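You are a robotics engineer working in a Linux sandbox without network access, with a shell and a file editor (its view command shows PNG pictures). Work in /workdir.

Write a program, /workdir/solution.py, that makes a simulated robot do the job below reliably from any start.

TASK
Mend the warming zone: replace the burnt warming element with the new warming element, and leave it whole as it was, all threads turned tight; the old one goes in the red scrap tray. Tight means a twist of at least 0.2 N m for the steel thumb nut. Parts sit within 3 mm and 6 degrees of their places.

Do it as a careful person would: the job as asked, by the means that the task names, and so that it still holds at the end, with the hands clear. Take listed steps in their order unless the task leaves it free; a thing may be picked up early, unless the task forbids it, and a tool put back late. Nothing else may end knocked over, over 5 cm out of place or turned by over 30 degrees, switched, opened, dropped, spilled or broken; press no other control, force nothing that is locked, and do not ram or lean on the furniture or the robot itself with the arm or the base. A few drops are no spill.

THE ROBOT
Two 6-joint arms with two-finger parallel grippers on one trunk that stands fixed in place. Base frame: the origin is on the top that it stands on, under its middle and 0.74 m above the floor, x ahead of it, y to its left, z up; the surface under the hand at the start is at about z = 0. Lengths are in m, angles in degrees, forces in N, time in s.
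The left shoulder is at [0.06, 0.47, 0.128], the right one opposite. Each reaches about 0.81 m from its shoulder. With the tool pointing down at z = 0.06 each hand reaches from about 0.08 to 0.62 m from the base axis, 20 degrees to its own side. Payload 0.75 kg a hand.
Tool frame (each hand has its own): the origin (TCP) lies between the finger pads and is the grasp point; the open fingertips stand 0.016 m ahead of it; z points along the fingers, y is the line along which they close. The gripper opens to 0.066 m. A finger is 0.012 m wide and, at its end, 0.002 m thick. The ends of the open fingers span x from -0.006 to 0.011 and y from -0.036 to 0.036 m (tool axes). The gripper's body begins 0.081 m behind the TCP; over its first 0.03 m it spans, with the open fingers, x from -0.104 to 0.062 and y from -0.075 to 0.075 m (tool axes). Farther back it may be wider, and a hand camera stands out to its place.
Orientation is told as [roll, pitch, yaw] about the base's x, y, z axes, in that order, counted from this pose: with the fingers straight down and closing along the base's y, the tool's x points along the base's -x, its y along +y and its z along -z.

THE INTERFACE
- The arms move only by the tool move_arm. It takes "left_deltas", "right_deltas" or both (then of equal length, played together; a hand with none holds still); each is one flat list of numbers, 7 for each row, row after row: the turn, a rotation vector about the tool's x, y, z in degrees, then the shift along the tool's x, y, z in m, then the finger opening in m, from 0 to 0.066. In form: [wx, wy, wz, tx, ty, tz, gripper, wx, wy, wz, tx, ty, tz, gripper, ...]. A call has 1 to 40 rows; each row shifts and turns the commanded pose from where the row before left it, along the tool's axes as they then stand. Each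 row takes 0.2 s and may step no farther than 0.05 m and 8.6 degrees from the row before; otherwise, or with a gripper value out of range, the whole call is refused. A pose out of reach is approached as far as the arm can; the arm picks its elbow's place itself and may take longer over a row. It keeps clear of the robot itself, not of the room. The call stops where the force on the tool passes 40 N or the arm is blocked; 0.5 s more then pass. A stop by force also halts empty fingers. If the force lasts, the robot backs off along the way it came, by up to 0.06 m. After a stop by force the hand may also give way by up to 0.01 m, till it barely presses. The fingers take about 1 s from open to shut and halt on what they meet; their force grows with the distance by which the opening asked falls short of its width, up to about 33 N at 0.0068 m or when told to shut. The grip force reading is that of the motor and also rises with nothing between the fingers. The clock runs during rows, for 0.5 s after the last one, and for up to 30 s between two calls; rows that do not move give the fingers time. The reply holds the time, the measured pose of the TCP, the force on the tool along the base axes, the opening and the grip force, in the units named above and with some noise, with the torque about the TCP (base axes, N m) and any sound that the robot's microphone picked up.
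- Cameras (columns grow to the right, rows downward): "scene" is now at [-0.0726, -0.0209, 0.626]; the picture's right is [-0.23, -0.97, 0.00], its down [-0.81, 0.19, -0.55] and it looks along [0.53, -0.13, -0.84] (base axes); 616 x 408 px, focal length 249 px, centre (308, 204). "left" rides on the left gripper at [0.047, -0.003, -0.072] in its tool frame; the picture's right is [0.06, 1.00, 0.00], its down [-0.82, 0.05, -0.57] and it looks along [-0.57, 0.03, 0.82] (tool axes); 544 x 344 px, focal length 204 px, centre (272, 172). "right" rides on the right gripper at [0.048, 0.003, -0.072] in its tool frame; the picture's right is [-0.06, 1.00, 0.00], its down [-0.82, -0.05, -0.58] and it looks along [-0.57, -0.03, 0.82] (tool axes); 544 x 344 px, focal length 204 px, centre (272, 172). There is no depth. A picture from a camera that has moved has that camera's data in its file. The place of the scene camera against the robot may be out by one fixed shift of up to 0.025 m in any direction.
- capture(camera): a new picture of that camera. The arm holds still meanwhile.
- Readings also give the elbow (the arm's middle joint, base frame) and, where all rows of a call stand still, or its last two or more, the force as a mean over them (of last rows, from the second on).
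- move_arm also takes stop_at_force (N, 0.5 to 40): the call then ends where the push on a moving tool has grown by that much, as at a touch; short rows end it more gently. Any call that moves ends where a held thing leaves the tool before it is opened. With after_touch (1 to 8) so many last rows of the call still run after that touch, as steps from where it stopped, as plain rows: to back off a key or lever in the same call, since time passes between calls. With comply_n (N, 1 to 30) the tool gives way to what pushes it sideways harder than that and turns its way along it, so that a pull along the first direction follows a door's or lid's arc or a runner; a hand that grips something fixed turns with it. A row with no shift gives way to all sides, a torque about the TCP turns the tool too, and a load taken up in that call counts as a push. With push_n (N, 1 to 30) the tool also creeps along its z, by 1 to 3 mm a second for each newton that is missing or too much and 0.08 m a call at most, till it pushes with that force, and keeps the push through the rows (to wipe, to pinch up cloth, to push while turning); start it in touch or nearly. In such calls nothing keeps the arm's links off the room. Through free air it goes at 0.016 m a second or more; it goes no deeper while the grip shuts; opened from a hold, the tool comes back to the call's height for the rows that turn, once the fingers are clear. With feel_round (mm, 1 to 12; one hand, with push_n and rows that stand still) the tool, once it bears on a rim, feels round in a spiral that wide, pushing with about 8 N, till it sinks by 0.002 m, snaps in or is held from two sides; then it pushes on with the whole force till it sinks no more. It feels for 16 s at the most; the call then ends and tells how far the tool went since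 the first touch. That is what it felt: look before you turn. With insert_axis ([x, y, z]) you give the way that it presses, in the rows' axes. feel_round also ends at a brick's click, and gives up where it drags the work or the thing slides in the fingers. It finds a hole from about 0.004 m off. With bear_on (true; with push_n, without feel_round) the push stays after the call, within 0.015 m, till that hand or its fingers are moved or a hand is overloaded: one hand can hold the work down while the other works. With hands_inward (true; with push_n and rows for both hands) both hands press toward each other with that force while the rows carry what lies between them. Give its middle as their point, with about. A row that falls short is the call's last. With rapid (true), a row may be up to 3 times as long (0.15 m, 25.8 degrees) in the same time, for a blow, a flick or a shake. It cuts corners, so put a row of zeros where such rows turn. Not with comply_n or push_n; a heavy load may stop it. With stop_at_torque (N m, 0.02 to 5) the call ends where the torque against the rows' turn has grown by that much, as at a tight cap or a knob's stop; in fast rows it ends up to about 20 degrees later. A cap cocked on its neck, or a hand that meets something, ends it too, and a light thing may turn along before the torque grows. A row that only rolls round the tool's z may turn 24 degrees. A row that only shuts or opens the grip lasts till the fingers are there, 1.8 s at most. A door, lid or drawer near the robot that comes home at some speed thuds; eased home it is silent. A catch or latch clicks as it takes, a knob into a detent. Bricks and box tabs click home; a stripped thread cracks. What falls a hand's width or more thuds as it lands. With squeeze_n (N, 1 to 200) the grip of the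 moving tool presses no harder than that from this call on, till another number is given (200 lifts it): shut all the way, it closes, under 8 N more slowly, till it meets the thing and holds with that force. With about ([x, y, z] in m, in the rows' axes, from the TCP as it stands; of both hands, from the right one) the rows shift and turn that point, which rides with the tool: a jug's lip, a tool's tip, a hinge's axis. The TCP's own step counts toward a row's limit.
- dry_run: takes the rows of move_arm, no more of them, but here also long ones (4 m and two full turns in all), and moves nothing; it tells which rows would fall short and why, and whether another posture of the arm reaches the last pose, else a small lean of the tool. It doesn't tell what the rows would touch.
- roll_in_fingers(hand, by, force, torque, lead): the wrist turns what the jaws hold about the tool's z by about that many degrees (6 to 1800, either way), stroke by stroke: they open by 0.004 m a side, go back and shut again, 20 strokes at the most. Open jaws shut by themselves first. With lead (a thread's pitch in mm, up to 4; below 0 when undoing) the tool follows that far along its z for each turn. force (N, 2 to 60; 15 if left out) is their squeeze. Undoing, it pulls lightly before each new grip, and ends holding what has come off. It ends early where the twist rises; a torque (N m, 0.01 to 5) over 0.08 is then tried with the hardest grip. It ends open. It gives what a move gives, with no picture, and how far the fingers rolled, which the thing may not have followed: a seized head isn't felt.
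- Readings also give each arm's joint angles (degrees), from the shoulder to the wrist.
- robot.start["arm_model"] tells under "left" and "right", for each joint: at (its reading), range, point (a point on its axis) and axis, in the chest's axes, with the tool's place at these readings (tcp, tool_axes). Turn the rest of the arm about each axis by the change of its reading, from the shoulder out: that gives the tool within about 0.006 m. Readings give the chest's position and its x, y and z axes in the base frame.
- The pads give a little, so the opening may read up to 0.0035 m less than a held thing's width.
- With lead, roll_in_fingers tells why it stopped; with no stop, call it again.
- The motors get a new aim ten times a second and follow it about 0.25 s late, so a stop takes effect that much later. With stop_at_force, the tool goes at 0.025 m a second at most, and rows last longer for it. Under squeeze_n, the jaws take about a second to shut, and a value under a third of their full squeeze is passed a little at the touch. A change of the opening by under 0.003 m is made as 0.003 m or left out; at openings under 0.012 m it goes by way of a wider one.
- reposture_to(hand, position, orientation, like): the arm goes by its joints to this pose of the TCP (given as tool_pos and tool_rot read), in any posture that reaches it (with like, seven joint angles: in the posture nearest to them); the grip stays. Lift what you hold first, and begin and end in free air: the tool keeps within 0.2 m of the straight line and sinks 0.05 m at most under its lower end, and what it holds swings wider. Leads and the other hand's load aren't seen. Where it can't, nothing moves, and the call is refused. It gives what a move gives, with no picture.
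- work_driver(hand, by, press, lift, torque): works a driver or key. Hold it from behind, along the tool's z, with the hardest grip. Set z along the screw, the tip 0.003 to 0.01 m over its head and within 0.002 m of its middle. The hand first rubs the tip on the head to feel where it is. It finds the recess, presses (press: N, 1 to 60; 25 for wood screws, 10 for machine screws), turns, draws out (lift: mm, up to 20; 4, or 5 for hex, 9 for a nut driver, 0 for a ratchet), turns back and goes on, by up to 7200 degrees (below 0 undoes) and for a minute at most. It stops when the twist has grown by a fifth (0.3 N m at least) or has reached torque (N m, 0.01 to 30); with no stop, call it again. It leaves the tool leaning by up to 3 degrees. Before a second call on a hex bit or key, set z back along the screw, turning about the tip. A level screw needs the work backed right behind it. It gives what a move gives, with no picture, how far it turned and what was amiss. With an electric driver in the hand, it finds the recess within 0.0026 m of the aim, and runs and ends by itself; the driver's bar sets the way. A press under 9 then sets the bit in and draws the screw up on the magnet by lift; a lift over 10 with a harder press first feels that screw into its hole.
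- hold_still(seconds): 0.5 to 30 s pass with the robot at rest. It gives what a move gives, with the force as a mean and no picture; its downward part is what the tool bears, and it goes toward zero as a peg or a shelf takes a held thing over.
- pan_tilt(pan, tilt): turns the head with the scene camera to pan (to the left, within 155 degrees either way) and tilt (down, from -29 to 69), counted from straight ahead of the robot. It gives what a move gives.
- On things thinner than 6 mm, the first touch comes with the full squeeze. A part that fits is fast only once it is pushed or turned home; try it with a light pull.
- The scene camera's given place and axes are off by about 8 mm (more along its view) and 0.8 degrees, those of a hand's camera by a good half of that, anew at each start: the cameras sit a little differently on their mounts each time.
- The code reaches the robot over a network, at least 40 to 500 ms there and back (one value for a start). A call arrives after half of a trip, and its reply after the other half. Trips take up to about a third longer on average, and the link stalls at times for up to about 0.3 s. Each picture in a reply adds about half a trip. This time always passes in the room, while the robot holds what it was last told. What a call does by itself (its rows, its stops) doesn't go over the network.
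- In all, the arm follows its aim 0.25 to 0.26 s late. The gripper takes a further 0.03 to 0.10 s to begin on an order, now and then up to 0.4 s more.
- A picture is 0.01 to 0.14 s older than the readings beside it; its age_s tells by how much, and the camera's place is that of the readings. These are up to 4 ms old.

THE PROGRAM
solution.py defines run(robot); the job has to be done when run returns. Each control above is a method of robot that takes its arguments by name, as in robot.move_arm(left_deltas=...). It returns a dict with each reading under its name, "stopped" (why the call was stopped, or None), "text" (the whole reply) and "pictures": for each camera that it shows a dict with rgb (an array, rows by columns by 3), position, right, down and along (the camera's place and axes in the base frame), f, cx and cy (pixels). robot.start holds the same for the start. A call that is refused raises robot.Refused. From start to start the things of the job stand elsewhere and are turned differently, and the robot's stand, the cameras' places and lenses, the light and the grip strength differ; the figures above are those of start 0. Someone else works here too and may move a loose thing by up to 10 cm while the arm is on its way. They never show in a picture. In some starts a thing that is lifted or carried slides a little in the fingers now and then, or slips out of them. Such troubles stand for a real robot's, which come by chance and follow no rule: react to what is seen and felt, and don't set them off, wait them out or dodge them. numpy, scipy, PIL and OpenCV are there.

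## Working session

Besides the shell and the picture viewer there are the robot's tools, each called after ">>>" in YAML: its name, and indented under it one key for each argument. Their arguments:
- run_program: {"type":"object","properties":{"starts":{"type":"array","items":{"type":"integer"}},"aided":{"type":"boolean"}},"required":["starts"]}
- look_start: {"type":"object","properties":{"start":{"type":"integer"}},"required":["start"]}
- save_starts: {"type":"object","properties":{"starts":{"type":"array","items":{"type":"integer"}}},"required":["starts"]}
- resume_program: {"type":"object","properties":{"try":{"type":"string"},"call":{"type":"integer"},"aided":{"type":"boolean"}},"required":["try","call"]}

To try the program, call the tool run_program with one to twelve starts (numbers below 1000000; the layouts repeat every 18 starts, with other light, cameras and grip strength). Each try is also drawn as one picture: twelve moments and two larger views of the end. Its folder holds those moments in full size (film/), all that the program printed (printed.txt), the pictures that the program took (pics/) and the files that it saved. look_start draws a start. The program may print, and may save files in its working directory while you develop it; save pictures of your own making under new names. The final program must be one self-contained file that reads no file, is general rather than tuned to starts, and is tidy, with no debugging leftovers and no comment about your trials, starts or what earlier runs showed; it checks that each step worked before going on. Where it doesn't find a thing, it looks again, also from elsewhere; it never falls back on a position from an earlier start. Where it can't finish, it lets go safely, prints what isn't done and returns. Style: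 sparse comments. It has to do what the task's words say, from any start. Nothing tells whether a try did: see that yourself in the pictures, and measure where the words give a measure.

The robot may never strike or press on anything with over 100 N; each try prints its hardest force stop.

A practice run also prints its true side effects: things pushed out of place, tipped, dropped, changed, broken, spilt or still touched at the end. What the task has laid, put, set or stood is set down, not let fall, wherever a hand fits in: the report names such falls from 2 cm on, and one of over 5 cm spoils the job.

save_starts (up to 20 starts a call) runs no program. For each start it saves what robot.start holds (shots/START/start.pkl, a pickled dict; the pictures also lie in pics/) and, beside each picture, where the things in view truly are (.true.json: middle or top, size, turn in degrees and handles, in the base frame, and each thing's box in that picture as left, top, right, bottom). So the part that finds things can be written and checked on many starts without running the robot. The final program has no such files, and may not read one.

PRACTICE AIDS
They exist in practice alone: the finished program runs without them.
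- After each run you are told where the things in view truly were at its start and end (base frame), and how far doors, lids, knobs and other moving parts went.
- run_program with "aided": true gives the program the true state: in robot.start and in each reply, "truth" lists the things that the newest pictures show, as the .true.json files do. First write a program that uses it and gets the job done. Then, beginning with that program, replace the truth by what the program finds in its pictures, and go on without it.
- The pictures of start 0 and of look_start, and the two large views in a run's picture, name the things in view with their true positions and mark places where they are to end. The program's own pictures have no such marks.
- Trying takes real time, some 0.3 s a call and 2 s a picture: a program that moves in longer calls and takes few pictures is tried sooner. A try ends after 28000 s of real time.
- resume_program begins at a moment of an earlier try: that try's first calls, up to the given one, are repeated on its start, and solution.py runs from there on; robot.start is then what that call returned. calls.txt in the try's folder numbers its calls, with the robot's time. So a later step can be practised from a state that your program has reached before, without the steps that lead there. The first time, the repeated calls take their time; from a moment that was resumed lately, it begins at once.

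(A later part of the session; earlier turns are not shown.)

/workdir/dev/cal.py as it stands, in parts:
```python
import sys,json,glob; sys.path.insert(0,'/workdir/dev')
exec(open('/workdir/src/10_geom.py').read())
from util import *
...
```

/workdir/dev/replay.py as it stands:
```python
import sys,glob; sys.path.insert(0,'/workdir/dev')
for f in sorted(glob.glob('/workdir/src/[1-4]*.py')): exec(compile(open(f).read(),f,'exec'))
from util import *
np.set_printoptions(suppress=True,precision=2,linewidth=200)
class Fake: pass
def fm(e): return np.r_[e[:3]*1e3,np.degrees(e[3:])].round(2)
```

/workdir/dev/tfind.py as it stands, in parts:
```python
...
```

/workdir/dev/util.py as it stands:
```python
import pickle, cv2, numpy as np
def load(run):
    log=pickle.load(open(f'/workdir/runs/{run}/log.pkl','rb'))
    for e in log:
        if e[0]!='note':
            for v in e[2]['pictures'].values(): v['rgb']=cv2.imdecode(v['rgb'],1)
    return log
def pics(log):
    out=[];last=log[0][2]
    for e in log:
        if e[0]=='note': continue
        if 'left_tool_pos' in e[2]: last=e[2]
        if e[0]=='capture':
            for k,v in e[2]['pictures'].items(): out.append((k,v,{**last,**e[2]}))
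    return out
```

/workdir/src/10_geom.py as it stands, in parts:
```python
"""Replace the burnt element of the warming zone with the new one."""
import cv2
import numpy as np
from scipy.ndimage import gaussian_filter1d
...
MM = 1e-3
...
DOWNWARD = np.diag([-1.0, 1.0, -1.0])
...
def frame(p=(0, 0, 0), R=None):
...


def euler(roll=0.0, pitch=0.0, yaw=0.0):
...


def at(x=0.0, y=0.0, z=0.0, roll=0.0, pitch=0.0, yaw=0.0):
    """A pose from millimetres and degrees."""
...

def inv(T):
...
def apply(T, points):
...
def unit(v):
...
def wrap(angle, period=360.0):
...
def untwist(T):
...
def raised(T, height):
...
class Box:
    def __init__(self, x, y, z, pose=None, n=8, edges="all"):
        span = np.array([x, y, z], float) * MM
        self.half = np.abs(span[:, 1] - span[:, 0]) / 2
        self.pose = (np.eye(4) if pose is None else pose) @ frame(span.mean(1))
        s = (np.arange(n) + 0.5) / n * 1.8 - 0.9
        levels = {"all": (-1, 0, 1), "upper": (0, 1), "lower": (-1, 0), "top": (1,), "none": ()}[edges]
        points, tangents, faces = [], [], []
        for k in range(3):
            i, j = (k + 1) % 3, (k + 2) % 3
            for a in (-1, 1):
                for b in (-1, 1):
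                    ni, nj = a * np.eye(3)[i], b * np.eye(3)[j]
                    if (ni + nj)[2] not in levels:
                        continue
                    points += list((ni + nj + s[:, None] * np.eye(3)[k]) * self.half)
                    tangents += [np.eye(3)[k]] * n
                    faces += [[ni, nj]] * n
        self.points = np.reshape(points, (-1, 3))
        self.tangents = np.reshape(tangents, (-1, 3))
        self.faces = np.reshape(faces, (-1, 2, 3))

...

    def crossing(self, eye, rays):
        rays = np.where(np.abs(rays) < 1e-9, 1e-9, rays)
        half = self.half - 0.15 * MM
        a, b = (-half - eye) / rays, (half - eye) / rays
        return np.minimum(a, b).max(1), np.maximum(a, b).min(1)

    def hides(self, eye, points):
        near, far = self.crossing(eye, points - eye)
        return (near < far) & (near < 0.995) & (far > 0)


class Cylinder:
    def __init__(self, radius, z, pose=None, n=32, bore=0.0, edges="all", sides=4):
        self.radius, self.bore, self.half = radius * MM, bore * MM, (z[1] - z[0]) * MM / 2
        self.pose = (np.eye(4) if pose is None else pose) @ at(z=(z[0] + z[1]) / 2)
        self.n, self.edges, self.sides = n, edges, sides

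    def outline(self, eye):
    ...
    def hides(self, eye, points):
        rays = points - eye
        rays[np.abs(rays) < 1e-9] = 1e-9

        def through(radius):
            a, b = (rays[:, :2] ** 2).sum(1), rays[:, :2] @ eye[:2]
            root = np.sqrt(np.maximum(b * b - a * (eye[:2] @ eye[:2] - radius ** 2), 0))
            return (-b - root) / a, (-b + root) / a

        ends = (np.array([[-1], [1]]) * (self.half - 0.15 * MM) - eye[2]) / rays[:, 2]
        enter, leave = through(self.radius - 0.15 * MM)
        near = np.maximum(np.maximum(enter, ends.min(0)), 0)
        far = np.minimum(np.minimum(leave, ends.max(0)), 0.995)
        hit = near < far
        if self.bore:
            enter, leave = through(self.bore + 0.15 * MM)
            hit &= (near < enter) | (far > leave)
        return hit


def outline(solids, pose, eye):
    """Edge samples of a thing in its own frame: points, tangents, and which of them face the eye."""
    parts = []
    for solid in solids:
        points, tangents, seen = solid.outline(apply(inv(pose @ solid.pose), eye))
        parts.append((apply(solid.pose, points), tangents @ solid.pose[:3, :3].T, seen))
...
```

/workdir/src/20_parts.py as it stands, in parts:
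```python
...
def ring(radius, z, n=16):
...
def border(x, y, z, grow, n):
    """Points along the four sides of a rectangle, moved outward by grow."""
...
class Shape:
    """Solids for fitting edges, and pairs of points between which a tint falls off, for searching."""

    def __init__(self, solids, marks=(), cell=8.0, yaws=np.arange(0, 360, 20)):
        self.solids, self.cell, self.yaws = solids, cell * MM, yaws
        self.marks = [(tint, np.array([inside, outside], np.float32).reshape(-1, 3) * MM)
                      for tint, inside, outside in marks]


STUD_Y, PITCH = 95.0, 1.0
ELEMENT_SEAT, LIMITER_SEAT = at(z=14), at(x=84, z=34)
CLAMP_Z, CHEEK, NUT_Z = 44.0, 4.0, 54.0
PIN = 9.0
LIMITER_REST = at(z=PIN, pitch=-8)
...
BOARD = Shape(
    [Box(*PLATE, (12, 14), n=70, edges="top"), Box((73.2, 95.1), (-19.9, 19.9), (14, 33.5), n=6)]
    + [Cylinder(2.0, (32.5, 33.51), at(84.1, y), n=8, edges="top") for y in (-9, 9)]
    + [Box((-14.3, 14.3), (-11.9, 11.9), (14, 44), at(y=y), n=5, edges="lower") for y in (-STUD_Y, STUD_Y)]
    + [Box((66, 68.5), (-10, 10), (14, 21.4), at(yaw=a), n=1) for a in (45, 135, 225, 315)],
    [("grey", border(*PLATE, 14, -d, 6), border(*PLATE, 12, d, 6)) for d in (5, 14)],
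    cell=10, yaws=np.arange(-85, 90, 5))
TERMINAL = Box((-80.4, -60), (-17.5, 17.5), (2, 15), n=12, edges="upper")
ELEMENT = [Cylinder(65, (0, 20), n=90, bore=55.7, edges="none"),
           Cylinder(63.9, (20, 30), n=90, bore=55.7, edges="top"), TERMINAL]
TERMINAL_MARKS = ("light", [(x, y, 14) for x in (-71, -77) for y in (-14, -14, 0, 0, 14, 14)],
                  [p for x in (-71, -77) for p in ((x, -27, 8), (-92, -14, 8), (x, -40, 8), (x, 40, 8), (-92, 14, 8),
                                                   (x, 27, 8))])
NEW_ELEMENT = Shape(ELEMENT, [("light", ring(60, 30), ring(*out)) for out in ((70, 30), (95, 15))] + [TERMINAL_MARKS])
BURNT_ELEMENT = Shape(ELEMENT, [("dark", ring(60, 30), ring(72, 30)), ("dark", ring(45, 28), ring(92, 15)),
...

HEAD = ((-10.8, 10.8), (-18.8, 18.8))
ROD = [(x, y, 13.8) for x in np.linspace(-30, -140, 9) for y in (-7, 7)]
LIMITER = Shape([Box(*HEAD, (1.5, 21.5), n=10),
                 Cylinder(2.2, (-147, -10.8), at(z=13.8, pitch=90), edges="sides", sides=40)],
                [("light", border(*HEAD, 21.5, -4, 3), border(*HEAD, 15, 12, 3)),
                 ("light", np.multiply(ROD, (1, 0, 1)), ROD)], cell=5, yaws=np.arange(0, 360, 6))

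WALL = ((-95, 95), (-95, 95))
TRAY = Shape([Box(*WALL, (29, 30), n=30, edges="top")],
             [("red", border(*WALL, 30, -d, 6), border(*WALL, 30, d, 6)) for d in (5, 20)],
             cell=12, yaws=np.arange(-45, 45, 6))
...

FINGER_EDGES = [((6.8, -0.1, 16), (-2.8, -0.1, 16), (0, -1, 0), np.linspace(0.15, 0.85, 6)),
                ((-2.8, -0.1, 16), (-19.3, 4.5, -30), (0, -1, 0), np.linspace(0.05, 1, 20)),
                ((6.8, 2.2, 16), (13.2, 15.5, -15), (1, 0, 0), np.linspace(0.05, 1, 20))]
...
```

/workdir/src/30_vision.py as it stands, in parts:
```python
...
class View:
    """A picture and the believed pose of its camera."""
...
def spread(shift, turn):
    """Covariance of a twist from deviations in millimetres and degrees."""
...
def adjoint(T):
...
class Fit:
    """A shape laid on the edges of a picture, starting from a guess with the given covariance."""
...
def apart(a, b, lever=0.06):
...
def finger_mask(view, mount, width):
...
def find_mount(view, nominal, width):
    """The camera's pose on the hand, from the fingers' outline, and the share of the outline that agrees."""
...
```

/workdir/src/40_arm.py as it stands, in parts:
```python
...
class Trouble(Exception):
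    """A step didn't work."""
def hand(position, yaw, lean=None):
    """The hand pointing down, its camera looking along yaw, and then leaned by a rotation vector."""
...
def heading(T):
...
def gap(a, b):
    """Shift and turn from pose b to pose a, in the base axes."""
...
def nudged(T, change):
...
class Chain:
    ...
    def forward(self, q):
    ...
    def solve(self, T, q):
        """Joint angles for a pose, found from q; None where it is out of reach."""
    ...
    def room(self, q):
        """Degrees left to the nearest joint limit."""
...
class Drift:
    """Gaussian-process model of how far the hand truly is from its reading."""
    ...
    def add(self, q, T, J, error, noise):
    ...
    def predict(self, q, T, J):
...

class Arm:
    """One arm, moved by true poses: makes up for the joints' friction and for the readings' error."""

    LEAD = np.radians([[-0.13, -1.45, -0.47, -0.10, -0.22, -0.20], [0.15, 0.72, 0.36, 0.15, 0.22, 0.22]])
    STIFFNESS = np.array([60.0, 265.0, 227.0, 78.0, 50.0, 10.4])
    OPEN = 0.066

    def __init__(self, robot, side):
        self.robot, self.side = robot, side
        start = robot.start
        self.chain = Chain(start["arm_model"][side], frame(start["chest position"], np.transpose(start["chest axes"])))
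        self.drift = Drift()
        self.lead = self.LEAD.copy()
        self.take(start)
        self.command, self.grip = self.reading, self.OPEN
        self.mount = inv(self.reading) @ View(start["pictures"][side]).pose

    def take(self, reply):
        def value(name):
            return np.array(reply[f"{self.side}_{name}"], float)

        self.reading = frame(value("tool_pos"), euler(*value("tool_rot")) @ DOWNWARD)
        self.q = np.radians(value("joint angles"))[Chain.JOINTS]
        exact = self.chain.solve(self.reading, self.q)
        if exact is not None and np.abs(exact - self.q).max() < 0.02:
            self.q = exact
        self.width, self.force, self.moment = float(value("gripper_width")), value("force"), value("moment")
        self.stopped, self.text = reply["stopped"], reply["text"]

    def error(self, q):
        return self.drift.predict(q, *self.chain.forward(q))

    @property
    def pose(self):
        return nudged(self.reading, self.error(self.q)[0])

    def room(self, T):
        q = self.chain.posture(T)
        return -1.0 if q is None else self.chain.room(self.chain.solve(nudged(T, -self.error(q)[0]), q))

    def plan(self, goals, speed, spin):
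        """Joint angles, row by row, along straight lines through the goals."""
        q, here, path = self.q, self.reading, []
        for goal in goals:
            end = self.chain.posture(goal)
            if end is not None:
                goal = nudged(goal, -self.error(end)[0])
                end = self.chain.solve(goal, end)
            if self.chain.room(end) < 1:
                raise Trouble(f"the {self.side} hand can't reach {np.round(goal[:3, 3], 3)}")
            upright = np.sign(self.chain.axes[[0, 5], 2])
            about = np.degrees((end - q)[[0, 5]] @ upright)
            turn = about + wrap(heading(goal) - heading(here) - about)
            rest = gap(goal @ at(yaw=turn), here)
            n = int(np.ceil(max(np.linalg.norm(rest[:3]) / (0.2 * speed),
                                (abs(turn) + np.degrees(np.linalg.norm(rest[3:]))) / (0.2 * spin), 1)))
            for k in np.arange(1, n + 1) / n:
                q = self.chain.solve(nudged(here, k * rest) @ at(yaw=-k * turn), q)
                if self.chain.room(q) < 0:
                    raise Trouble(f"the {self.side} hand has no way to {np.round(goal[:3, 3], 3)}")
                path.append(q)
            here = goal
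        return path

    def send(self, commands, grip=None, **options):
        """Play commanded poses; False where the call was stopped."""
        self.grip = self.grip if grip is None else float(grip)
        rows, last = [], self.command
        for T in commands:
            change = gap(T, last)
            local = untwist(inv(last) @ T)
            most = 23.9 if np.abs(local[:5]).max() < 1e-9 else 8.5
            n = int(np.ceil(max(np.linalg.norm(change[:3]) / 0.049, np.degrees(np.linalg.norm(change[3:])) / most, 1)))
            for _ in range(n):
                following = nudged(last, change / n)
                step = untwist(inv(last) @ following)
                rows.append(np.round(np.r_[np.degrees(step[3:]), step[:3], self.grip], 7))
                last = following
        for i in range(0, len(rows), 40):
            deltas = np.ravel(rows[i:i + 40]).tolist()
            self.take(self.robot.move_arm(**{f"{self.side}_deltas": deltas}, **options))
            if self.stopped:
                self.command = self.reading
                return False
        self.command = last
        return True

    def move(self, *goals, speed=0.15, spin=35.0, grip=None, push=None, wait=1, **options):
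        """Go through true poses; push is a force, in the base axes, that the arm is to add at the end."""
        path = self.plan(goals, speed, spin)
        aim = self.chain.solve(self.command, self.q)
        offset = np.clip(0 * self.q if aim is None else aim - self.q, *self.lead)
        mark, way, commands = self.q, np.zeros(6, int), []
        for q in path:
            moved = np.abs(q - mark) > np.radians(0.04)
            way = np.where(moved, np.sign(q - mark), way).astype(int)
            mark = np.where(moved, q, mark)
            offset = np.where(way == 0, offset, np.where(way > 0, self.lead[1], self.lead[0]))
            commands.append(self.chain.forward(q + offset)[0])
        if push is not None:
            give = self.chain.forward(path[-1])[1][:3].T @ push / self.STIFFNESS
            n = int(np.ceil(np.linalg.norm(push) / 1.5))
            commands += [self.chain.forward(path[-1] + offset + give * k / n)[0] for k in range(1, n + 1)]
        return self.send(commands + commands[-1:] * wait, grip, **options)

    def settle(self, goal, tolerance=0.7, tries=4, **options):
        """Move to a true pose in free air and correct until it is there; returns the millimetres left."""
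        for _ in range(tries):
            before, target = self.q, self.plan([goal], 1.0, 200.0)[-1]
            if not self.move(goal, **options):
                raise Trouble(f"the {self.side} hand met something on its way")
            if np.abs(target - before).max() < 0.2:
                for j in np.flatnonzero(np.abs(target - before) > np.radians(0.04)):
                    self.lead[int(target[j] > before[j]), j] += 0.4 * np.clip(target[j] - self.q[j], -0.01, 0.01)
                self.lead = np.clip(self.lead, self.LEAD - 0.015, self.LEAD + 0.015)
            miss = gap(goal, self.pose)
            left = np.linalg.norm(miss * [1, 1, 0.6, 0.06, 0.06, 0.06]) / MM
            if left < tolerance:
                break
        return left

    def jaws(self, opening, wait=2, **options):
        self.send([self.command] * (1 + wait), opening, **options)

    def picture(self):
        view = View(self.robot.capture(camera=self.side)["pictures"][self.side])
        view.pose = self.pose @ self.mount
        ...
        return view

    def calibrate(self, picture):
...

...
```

View /tmp/a.png

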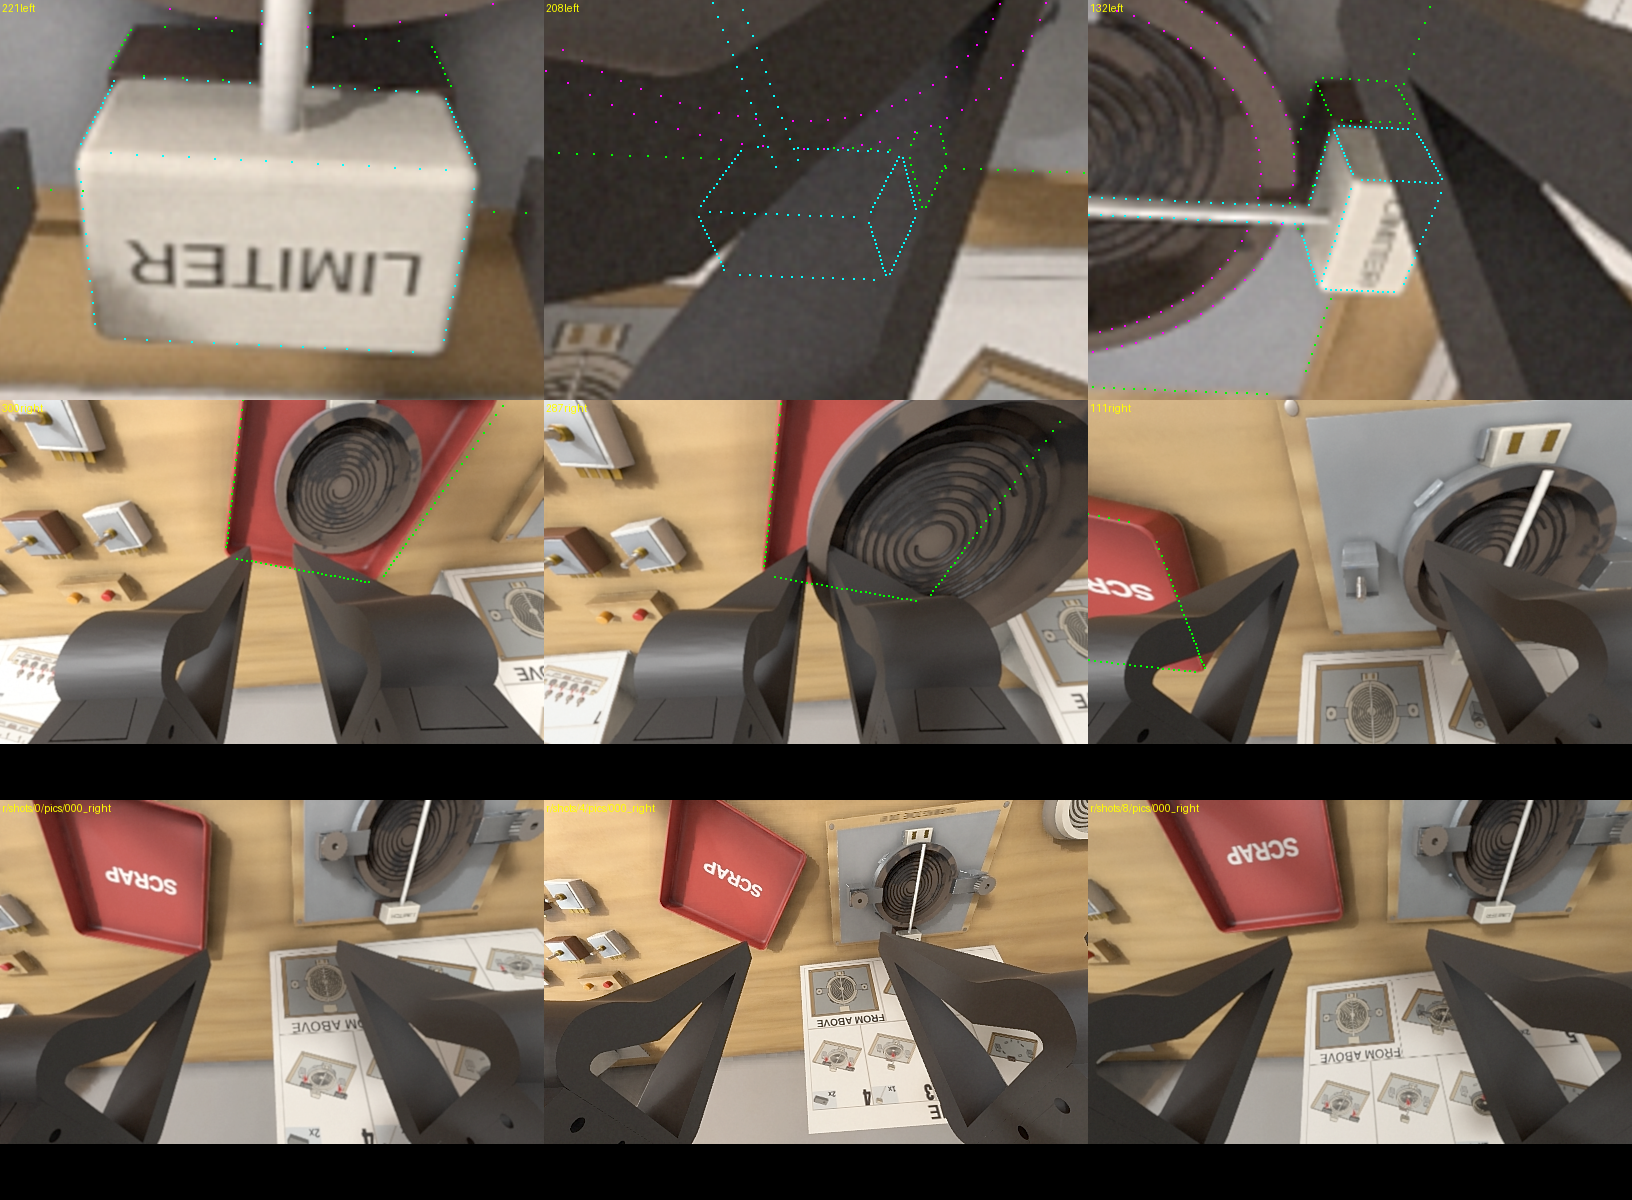

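```bash
cd /workdir && python3 - <<'EOF'
s=open('/workdir/src/10_geom.py').read()
s=s.replace('import cv2\n','from itertools import product\n\nimport cv2\n')
s=s.replace('''    def crossing(self, eye, rays):
        rays = np.where(np.abs(rays) < 1e-9, 1e-9, rays)
        half = self.half - 0.15 * MM
        a, b = (-half - eye) / rays, (half - eye) / rays
        return np.minimum(a, b).max(1), np.maximum(a, b).min(1)

    def hides(self, eye, points):
        near, far = self.crossing(eye, points - eye)
        return (near < far) & (near < 0.995) & (far > 0)
''','''    def hides(self, eye, points):
        rays = points - eye
        rays[np.abs(rays) < 1e-9] = 1e-9
        half = self.half - 0.15 * MM
        a, b = (-half - eye) / rays, (half - eye) / rays
        near, far = np.minimum(a, b).max(1), np.maximum(a, b).min(1)
        return (near < far) & (near < 0.995) & (far > 0)

    def distance(self, points):
        return np.linalg.norm(np.maximum(np.abs(points) - self.half, 0), axis=1)
''')
s=s.replace('''        return hit

''','''        return hit

    def distance(self, points):
        r = np.hypot(points[:, 0], points[:, 1])
        beside = np.maximum(np.maximum(r - self.radius, self.bore - r), 0)
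        return np.hypot(beside, np.maximum(np.abs(points[:, 2]) - self.half, 0))

''')
s+='''

def clearance(things, points):
    return np.min([solid.distance(apply(inv(pose @ solid.pose), points)) for solids, pose in things
                   for solid in solids], axis=0)
'''
open('/workdir/src/10_geom.py','w').write(s)

s=open('/workdir/src/20_parts.py').read()
s=s.replace('at(x=84, z=34)','at(x=84, z=33.5)').replace('PIN = 9.0','PIN = 8.5').replace('13.8','14.3').replace('HEAD = ((-10.8, 10.8), (-18.8, 18.8))','HEAD = ((-10.65, 10.65), (-18.6, 18.6))').replace('(1.5, 21.5), n=10','(0.7, 21.6), n=12')
s=s.replace('''WALL = ((-95, 95), (-95, 95))
TRAY = Shape([Box(*WALL, (29, 30), n=30, edges="top")],
             [("red", border(*WALL, 30, -d, 6), border(*WALL, 30, d, 6)) for d in (5, 20)],''','''WALL = ((-94.5, 94.5), (-94.5, 94.5))
TRAY = Shape([Box(*WALL, (1, 30), n=24, edges="level")],
             [("red", border(*WALL, z, -d, 6), border(*WALL, z, d, 6)) for z, d in ((0, 6), (30, 6), (15, 25))],''')
s=s.replace('''    + [Box((66, 68.5), (-10, 10), (14, 21.4), at(yaw=a), n=1) for a in (45, 135, 225, 315)],''','''    + [Box((66, 68.5), (-10, 10), (14, 21.4), at(yaw=a), n=1) for a in (45, 135, 225, 315)]
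    + [Box((-102, 108), (-132, 132), (0, 12), edges="none")],''')
s=s.replace('''ELEMENT = [Cylinder(65, (0, 20), n=90, bore=55.7, edges="none"),
''','''ELEMENT = [Cylinder(65, (0, 20), bore=55.7, edges="none"), Cylinder(56, (0, 8), edges="none"),
''')
s=s.replace('''        self.solids, self.cell, self.yaws = solids, cell * MM, yaws
''','''        self.solids, self.cell, self.yaws = solids, cell * MM, yaws
        self.underside = np.reshape(underside, (-1, 3)) * MM
''').replace('marks=(), cell=8.0,','marks=(), underside=(), cell=8.0,')
s=s.replace('''NEW_ELEMENT = Shape(ELEMENT, [("light", ring(60, 30), ring(*out)) for out in ((70, 30), (95, 15))] + [TERMINAL_MARKS])''','''DISH = np.r_[ring(65, 0, 40), ring(35, 0, 8), border((-81, -60), (-18, 18), 0, 0, 4)]
NEW_ELEMENT = Shape(ELEMENT, [("light", ring(60, 30), ring(70, 30)), ("light", ring(60, 30), ring(95, 15)),
                              TERMINAL_MARKS], DISH)''').replace('''                                TERMINAL_MARKS])''','''                                TERMINAL_MARKS], DISH)''')
s=s.replace('''ROD)], cell=5, yaws=np.arange(0, 360, 6))''','''ROD)],
                [*border(*HEAD, 0, 0, 4), (0, -9, -PIN), (0, 9, -PIN), *((x, 0, 12) for x in range(-148, -10, 8))],
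                cell=5, yaws=np.arange(0, 360, 6))''')
s=s.replace('''
FINGER_EDGES =''','''
ROBOT = [Cylinder(55, (0, 700))] + [Cylinder(100, (0, 160), at(60, y)) for y in (-470, 470)]
PALM = border((-85, 62), (-70, 70), -85, 0, 4) * MM
FINGER_EDGES =''')
open('/workdir/src/20_parts.py','w').write(s)
s=open('/workdir/src/10_geom.py').read()
s=s.replace('''levels = {"all": (-1, 0, 1), "upper": (0, 1), "lower": (-1, 0), "top": (1,), "none": ()}[edges]''','''levels = {"all": (-1, 0, 1), "upper": (0, 1), "lower": (-1, 0), "level": (-1, 1), "top": (1,),
                  "none": ()}[edges]''')
open('/workdir/src/10_geom.py','w').write(s)

s=open('/workdir/src/40_arm.py').read()
s=s[:s.index('class Arm:')]+'''class Arm:
    """One arm, moved by true poses: makes up for the joints' friction and for the readings' error."""

    SLACK = np.radians([0.14, 1.08, 0.42, 0.125, 0.22, 0.21])
    BIAS = np.radians([0.01, -0.365, -0.055, 0.025, 0.0, 0.01])
    STIFFNESS = np.array([60.0, 265.0, 227.0, 78.0, 50.0, 10.4])
    OPEN = 0.066

    def __init__(self, robot, side):
        self.robot, self.side, self.sign = robot, side, 1 if side == "left" else -1
        start = robot.start
        self.chain = Chain(start["arm_model"][side], frame(start["chest position"], np.transpose(start["chest axes"])))
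        self.drift = Drift()
        self.take(start)
        self.command, self.grip, self.bias = self.reading, self.OPEN, self.BIAS
        self.mount = inv(self.reading) @ View(start["pictures"][side]).pose
        self.load = self.hold = None

    def take(self, reply):
        def value(name):
            return np.array(reply[f"{self.side}_{name}"], float)

        self.reading = frame(value("tool_pos"), euler(*value("tool_rot")) @ DOWNWARD)
        self.q = np.radians(value("joint angles"))[Chain.JOINTS]
        exact = self.chain.solve(self.reading, self.q)
        if exact is not None and np.abs(exact - self.q).max() < 0.02:
            self.q = exact
        self.width, self.force, self.moment = float(value("gripper_width")), value("force"), value("moment")
        self.stopped, self.text = reply["stopped"], reply["text"]

    def error(self, q):
        return self.drift.predict(q, *self.chain.forward(q))

    @property
    def pose(self):
        return nudged(self.reading, self.error(self.q)[0])

    @property
    def lead(self):
        """How far each joint's aim is ahead of the joint."""
        aim = self.chain.solve(self.command, self.q)
        return self.bias if aim is None else aim - self.q

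    def posture(self, T):
        q = self.chain.posture(T)
        return None if q is None else self.chain.solve(nudged(T, -self.error(q)[0]), q)

    def reaches(self, T, spare=0.012):
        outward = unit((T[:3, 3] - self.chain.points[0]) * [1, 1, 0])
        return min(self.chain.room(self.posture(frame(k * spare * outward) @ T)) for k in (0, 1)) > 3

    def turn(self, q, end):
        """Degrees about the vertical by which the hand turns between two postures."""
        about = np.degrees((end - q)[[0, 5]] @ np.sign(self.chain.axes[[0, 5], 2]))
        return about + wrap(heading(self.chain.forward(end)[0]) - heading(self.chain.forward(q)[0]) - about)

    def plan(self, goals, speed, spin):
        """Joint angles, row by row, along straight lines through the goals."""
        q, path = self.q, []
        for goal in goals:
            end = self.posture(goal)
            if self.chain.room(end) < 1:
                raise Trouble(f"the {self.side} hand can't reach {np.round(goal[:3, 3], 3)}")
            here, turn = self.chain.forward(q)[0], self.turn(q, end)
            rest = gap(self.chain.forward(end)[0] @ at(yaw=turn), here)
            n = int(np.ceil(max(np.linalg.norm(rest[:3]) / (0.2 * speed),
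                                (abs(turn) + np.degrees(np.linalg.norm(rest[3:]))) / (0.2 * spin), 1)))
            for k in np.arange(1, n + 1) / n:
                q = self.chain.solve(nudged(here, k * rest) @ at(yaw=-k * turn), q)
                if self.chain.room(q) < 0:
                    raise Trouble(f"the {self.side} hand has no way to {np.round(goal[:3, 3], 3)}")
                path.append(q)
        return path

    def send(self, commands, grip=None, **options):
        """Play commanded poses; False where the call was stopped."""
        self.grip = self.grip if grip is None else float(grip)
        rows, last = [], self.command
        for T in commands:
            change = gap(T, last)
            local = untwist(inv(last) @ T)
            most = 23.9 if np.abs(local[:5]).max() < 1e-9 else 8.5
            n = int(np.ceil(max(np.linalg.norm(change[:3]) / 0.049, np.degrees(np.linalg.norm(change[3:])) / most, 1)))
            for _ in range(n):
                following = nudged(last, change / n)
                step = untwist(inv(last) @ following)
                rows.append(np.round(np.r_[np.degrees(step[3:]), step[:3], self.grip], 7))
                last = following
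        for i in range(0, len(rows), 40):
            deltas = np.ravel(rows[i:i + 40]).tolist()
            self.take(self.robot.move_arm(**{f"{self.side}_deltas": deltas}, **options))
            if self.stopped or np.linalg.norm(gap(last, self.reading)[:3]) > 0.09 and i + 40 >= len(rows):
                self.command = self.reading
                return False
        self.command = last
        return True

    def aim(self, postures, grip=None, **options):
        commands = [self.chain.forward(q)[0] for q in postures]
        if not self.send(commands + commands[-1:], grip, **options):
            raise Trouble(f"the {self.side} hand was stopped: {self.stopped}")

    def move(self, *goals, speed=0.15, spin=38.0, grip=None, **options):
        """Go through true poses, each joint's aim leading it by its slack."""
        self.bias = (self.bias + self.BIAS) / 2
        lead = np.clip(self.lead, self.bias - self.SLACK, self.bias + self.SLACK)
        mark, postures = self.q, []
        for q in self.plan(goals, speed, spin):
            moved = np.abs(q - mark) > np.radians(0.04) + 0.06 * self.SLACK
            lead = np.where(moved, self.bias + np.sign(q - mark) * self.SLACK, lead)
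            mark = np.where(moved, q, mark)
            postures.append(q + lead)
        self.aim(postures, grip, **options)

    def trim(self, miss, weight):
        """Make up a small miss with those joints that do it most finely."""
        J, lead, before = weight @ self.chain.forward(self.q)[1], self.lead, self.q
        lever = np.linalg.norm(J, axis=0)
        choices = []
        for heavy in product((0, 1), repeat=3):
            step = np.linalg.lstsq(J * [*heavy, 1, 1, 1], weight @ miss, rcond=None)[0]
            step *= np.abs(step) * lever > 0.12 * MM
            change = np.where(step == 0, 0, step + self.bias + 0.9 * np.sign(step) * self.SLACK - lead)
            change = np.sign(step) * np.maximum(np.sign(step) * change, 0.8 * np.abs(step))
            scatter = (step != 0) * (np.radians(0.04) * lever + np.minimum(0.06 * np.abs(change) * lever, 0.8 * MM))
            choices.append((np.sum((J @ step - weight @ miss) ** 2) + scatter @ scatter, change))
        self.aim([self.q + lead + min(choices, key=lambda choice: choice[0])[1]])
        moved, lead = self.q - before, self.lead
        self.bias = np.where(np.abs(moved) > np.radians(0.12), lead - np.sign(moved) * self.SLACK,
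                             np.clip(self.bias, lead - self.SLACK, lead + self.SLACK))
        self.bias = np.clip(self.bias, self.BIAS - 0.015, self.BIAS + 0.015)

    def settle(self, goal, tolerance=0.7, tries=4, upright=0.5, point=None, **options):
        """Bring the hand to a true pose in free air, judged at a point of the tool; returns the millimetres left."""
        if apart(goal, self.pose) > 4 * MM or options.get("grip", self.grip) != self.grip:
            self.move(goal, **options)
        arm = np.zeros(3) if point is None else goal[:3, :3] @ point
        weight = np.diag([1, 1, upright, 0.03, 0.03, 0.05]) @ adjoint(frame(-arm))
        for left in range(tries, -1, -1):
            miss = gap(goal, self.pose)
            size = np.linalg.norm(weight @ miss) / MM
            if size < tolerance or not left:
                return size
            if size > 6 and abs(self.force[2]) > 10:
                raise Trouble(f"something is in the way of the {self.side} hand")
            self.trim(miss, weight)

    def feel(self, distance, lag=3.0, step=2.5):
        """Go up or down by so many millimetres, or till the hand stops following; returns how far it went."""
        start, q, lead = self.reading, self.q, self.lead
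        end = self.chain.solve(raised(start, distance * MM), q)
        if end is None:
            raise Trouble(f"the {self.side} hand is at the end of its reach")
        way = np.sign(end - q) * (np.abs(end - q) > np.radians(0.04) + 0.06 * self.SLACK)
        lead = np.where(way * (lead - self.bias) < 0.6 * self.SLACK * np.abs(way), self.bias + way * self.SLACK, lead)
        n = int(np.ceil(abs(distance) / step))
        for k in np.arange(1, n + 1) / n:
            self.aim([self.chain.solve(raised(start, k * distance * MM), q) + lead])
            gone = (self.reading[2, 3] - start[2, 3]) / MM
            behind = abs(k * distance) - abs(gone)
            if behind > lag + 1.5 or behind > lag - 1.5 and -np.sign(distance) * self.force[2] > 7:
                break
        return gone

    def strain(self, force):
        """The change of the joints' aims that makes the hand push with a force."""
        return self.chain.forward(self.q)[1][:3].T @ force / self.STIFFNESS

    def roll(self, degrees, rate=115.0, **options):
        """Turn the wrist alone, anticlockwise from above; returns how far it went."""
        before, n = self.q[5], int(np.ceil(abs(degrees) / (0.2 * rate)))
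        self.send([self.command @ at(yaw=-degrees * k / n) for k in range(1, n + 1)], **options)
        return np.degrees(self.q[5] - before) * np.sign(self.chain.axes[5, 2])

    def jaws(self, opening, **options):
        self.send([self.command] * 2, opening, **options)

    def rise(self, height=0.125):
        if self.pose[2, 3] < height - 0.01:
            goal = raised(self.pose, height - self.pose[2, 3])
            inward = 0.01 * unit((self.chain.points[0] - goal[:3, 3]) * [1, 1, 0])
            near = [frame(k * inward) @ goal for k in range(8)]
            self.move(next((T for T in near if self.chain.room(self.posture(T)) > 1), goal), speed=0.1)

    def rest(self):
        goal = hand([0.24, 0.34 * self.sign, 0.24], -30 * self.sign)
        if apart(goal, self.pose) > 0.03:
            self.rise()
            self.move(goal, speed=0.2, grip=self.OPEN)

    def picture(self):
        view = View(self.robot.capture(camera=self.side)["pictures"][self.side])
        view.pose = self.pose @ self.mount
        view.blocked = finger_mask(view, self.mount, self.width)
        return view

    def calibrate(self):
        """Find where the camera truly sits on the hand, from the fingers in its picture."""
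        found = [find_mount(View(self.robot.start["pictures"][self.side]), self.mount, self.OPEN)]
        self.rest()
        picture = self.robot.capture(camera=self.side)["pictures"][self.side]
        found.append(find_mount(View(picture), self.mount, self.width))
        self.mount = max(found, key=lambda mount: mount[1])[0]

    def locate(self, view, board, others):
        """Correct the view, and what is known of the arm, by the board at its place."""
        error, covariance = self.error(self.q)
        A = adjoint(inv(board) @ frame(nudged(self.reading, error)[:3, 3]))
        covariance = A @ (covariance + spread(1, 0.4)) @ A.T
        fit = Fit(view, BOARD, board, covariance, others, (12, 6, 3, 2, 2))
        if fit.share < 0.55:
            again = Fit(view, BOARD, board, 4 * covariance, others, (40, 25, 12, 6, 3, 2, 2))
            fit = again if again.share > fit.share + 0.1 else fit
        if fit.share < 0.35 or fit.support < 25:
            return False
        view.pose = board @ inv(fit.pose) @ view.pose
        noise = np.linalg.inv(A.T @ fit.information @ A + np.linalg.inv(spread(30, 10)))
        self.drift.add(self.q, *self.chain.forward(self.q), gap(view.pose @ inv(self.mount), self.reading), noise)
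        return True
'''
open('/workdir/src/40_arm.py','w').write(s)
EOF
python3 dev/tfind.py | sed 's/.*| tray//' | tr '\n' ' '
python3 - <<'EOF'
exec(open('/workdir/dev/replay.py').read())
import pickle
r=Fake();r.start=pickle.load(open('/workdir/shots/0/start.pkl','rb'));L=Arm(r,'left')
for z in (.03,.075,.125,.2,.24):
    print(z,[(round(d,2),round(L.chain.room(L.chain.posture(hand([.06+d*.7071,.47-d*.7071,z],-45))))) for d in (.06,.08,.1,.12,.15,.2,.5,.54,.56,.58,.6)])
EOF
```

```text
 0.68 0.59 [-2.  1. -3. -0.] 1.2s  0.92 0.61 [ 2. -0. -2.  0.] 1.2s  0.68 0.56 [-12.   3.  -1.   0.] 1.1s  0.73 0.59 [-1.  2. -3.  0.] 1.1s  0.93 0.58 [ 4. -2. -3.  0.] 1.1s  0.83 0.59 [ 0. -1. -2.  1.] 1.1s  0.80 0.55 [ 3. -2. -3. -0.] 1.1s  0.86 0.62 [ 3. -2. -2. -0.] 1.1s  0.92 0.56 [ 3. -0. -3. -0.] 1.2s  0.81 0.63 [-0.  0. -2.  0.] 1.2s  0.78 0.62 [-1. -1. -1. -0.] 1.1s  0.73 0.58 [ 8.  1. -2. -1.] 1.1s  0.78 0.58 [ 1.  0. -2. -1.] 1.1s  0.85 0.59 [ 3. -1. -3. -1.] 1.1s  0.80 0.59 [ 0.  0. -2.  1.] 1.1s  0.74 0.59 [ 2. -2. -3. -0.] 1.1s  0.71 0.62 [-1. -0. -1.  1.] 1.1s  0.95 0.59 [ 4. -1. -2. -0.] 1.1s 0.03 [(0.06, 9), (0.08, 11), (0.1, 14), (0.12, 17), (0.15, 22), (0.2, 30), (0.5, 35), (0.54, 27), (0.56, 21), (0.58, 15), (0.6, -1)]
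0.075 [(0.06, 17), (0.08, 19), (0.1, 21), (0.12, 23), (0.15, 27), (0.2, 35), (0.5, 38), (0.54, 29), (0.56, 23), (0.58, 14), (0.6, -1)]
0.125 [(0.06, 26), (0.08, 28), (0.1, 29), (0.12, 31), (0.15, 35), (0.2, 42), (0.5, 40), (0.54, 30), (0.56, 22), (0.58, -1), (0.6, -1)]
0.2 [(0.06, 22), (0.08, 26), (0.1, 29), (0.12, 31), (0.15, 35), (0.2, 39), (0.5, 28), (0.54, 13), (0.56, -1), (0.58, -1), (0.6, -1)]
0.24 [(0.06, 16), (0.08, 19), (0.1, 22), (0.12, 24), (0.15, 28), (0.2, 32), (0.5, 18), (0.54, -1), (0.56, -1), (0.58, -1), (0.6, -1)]
```

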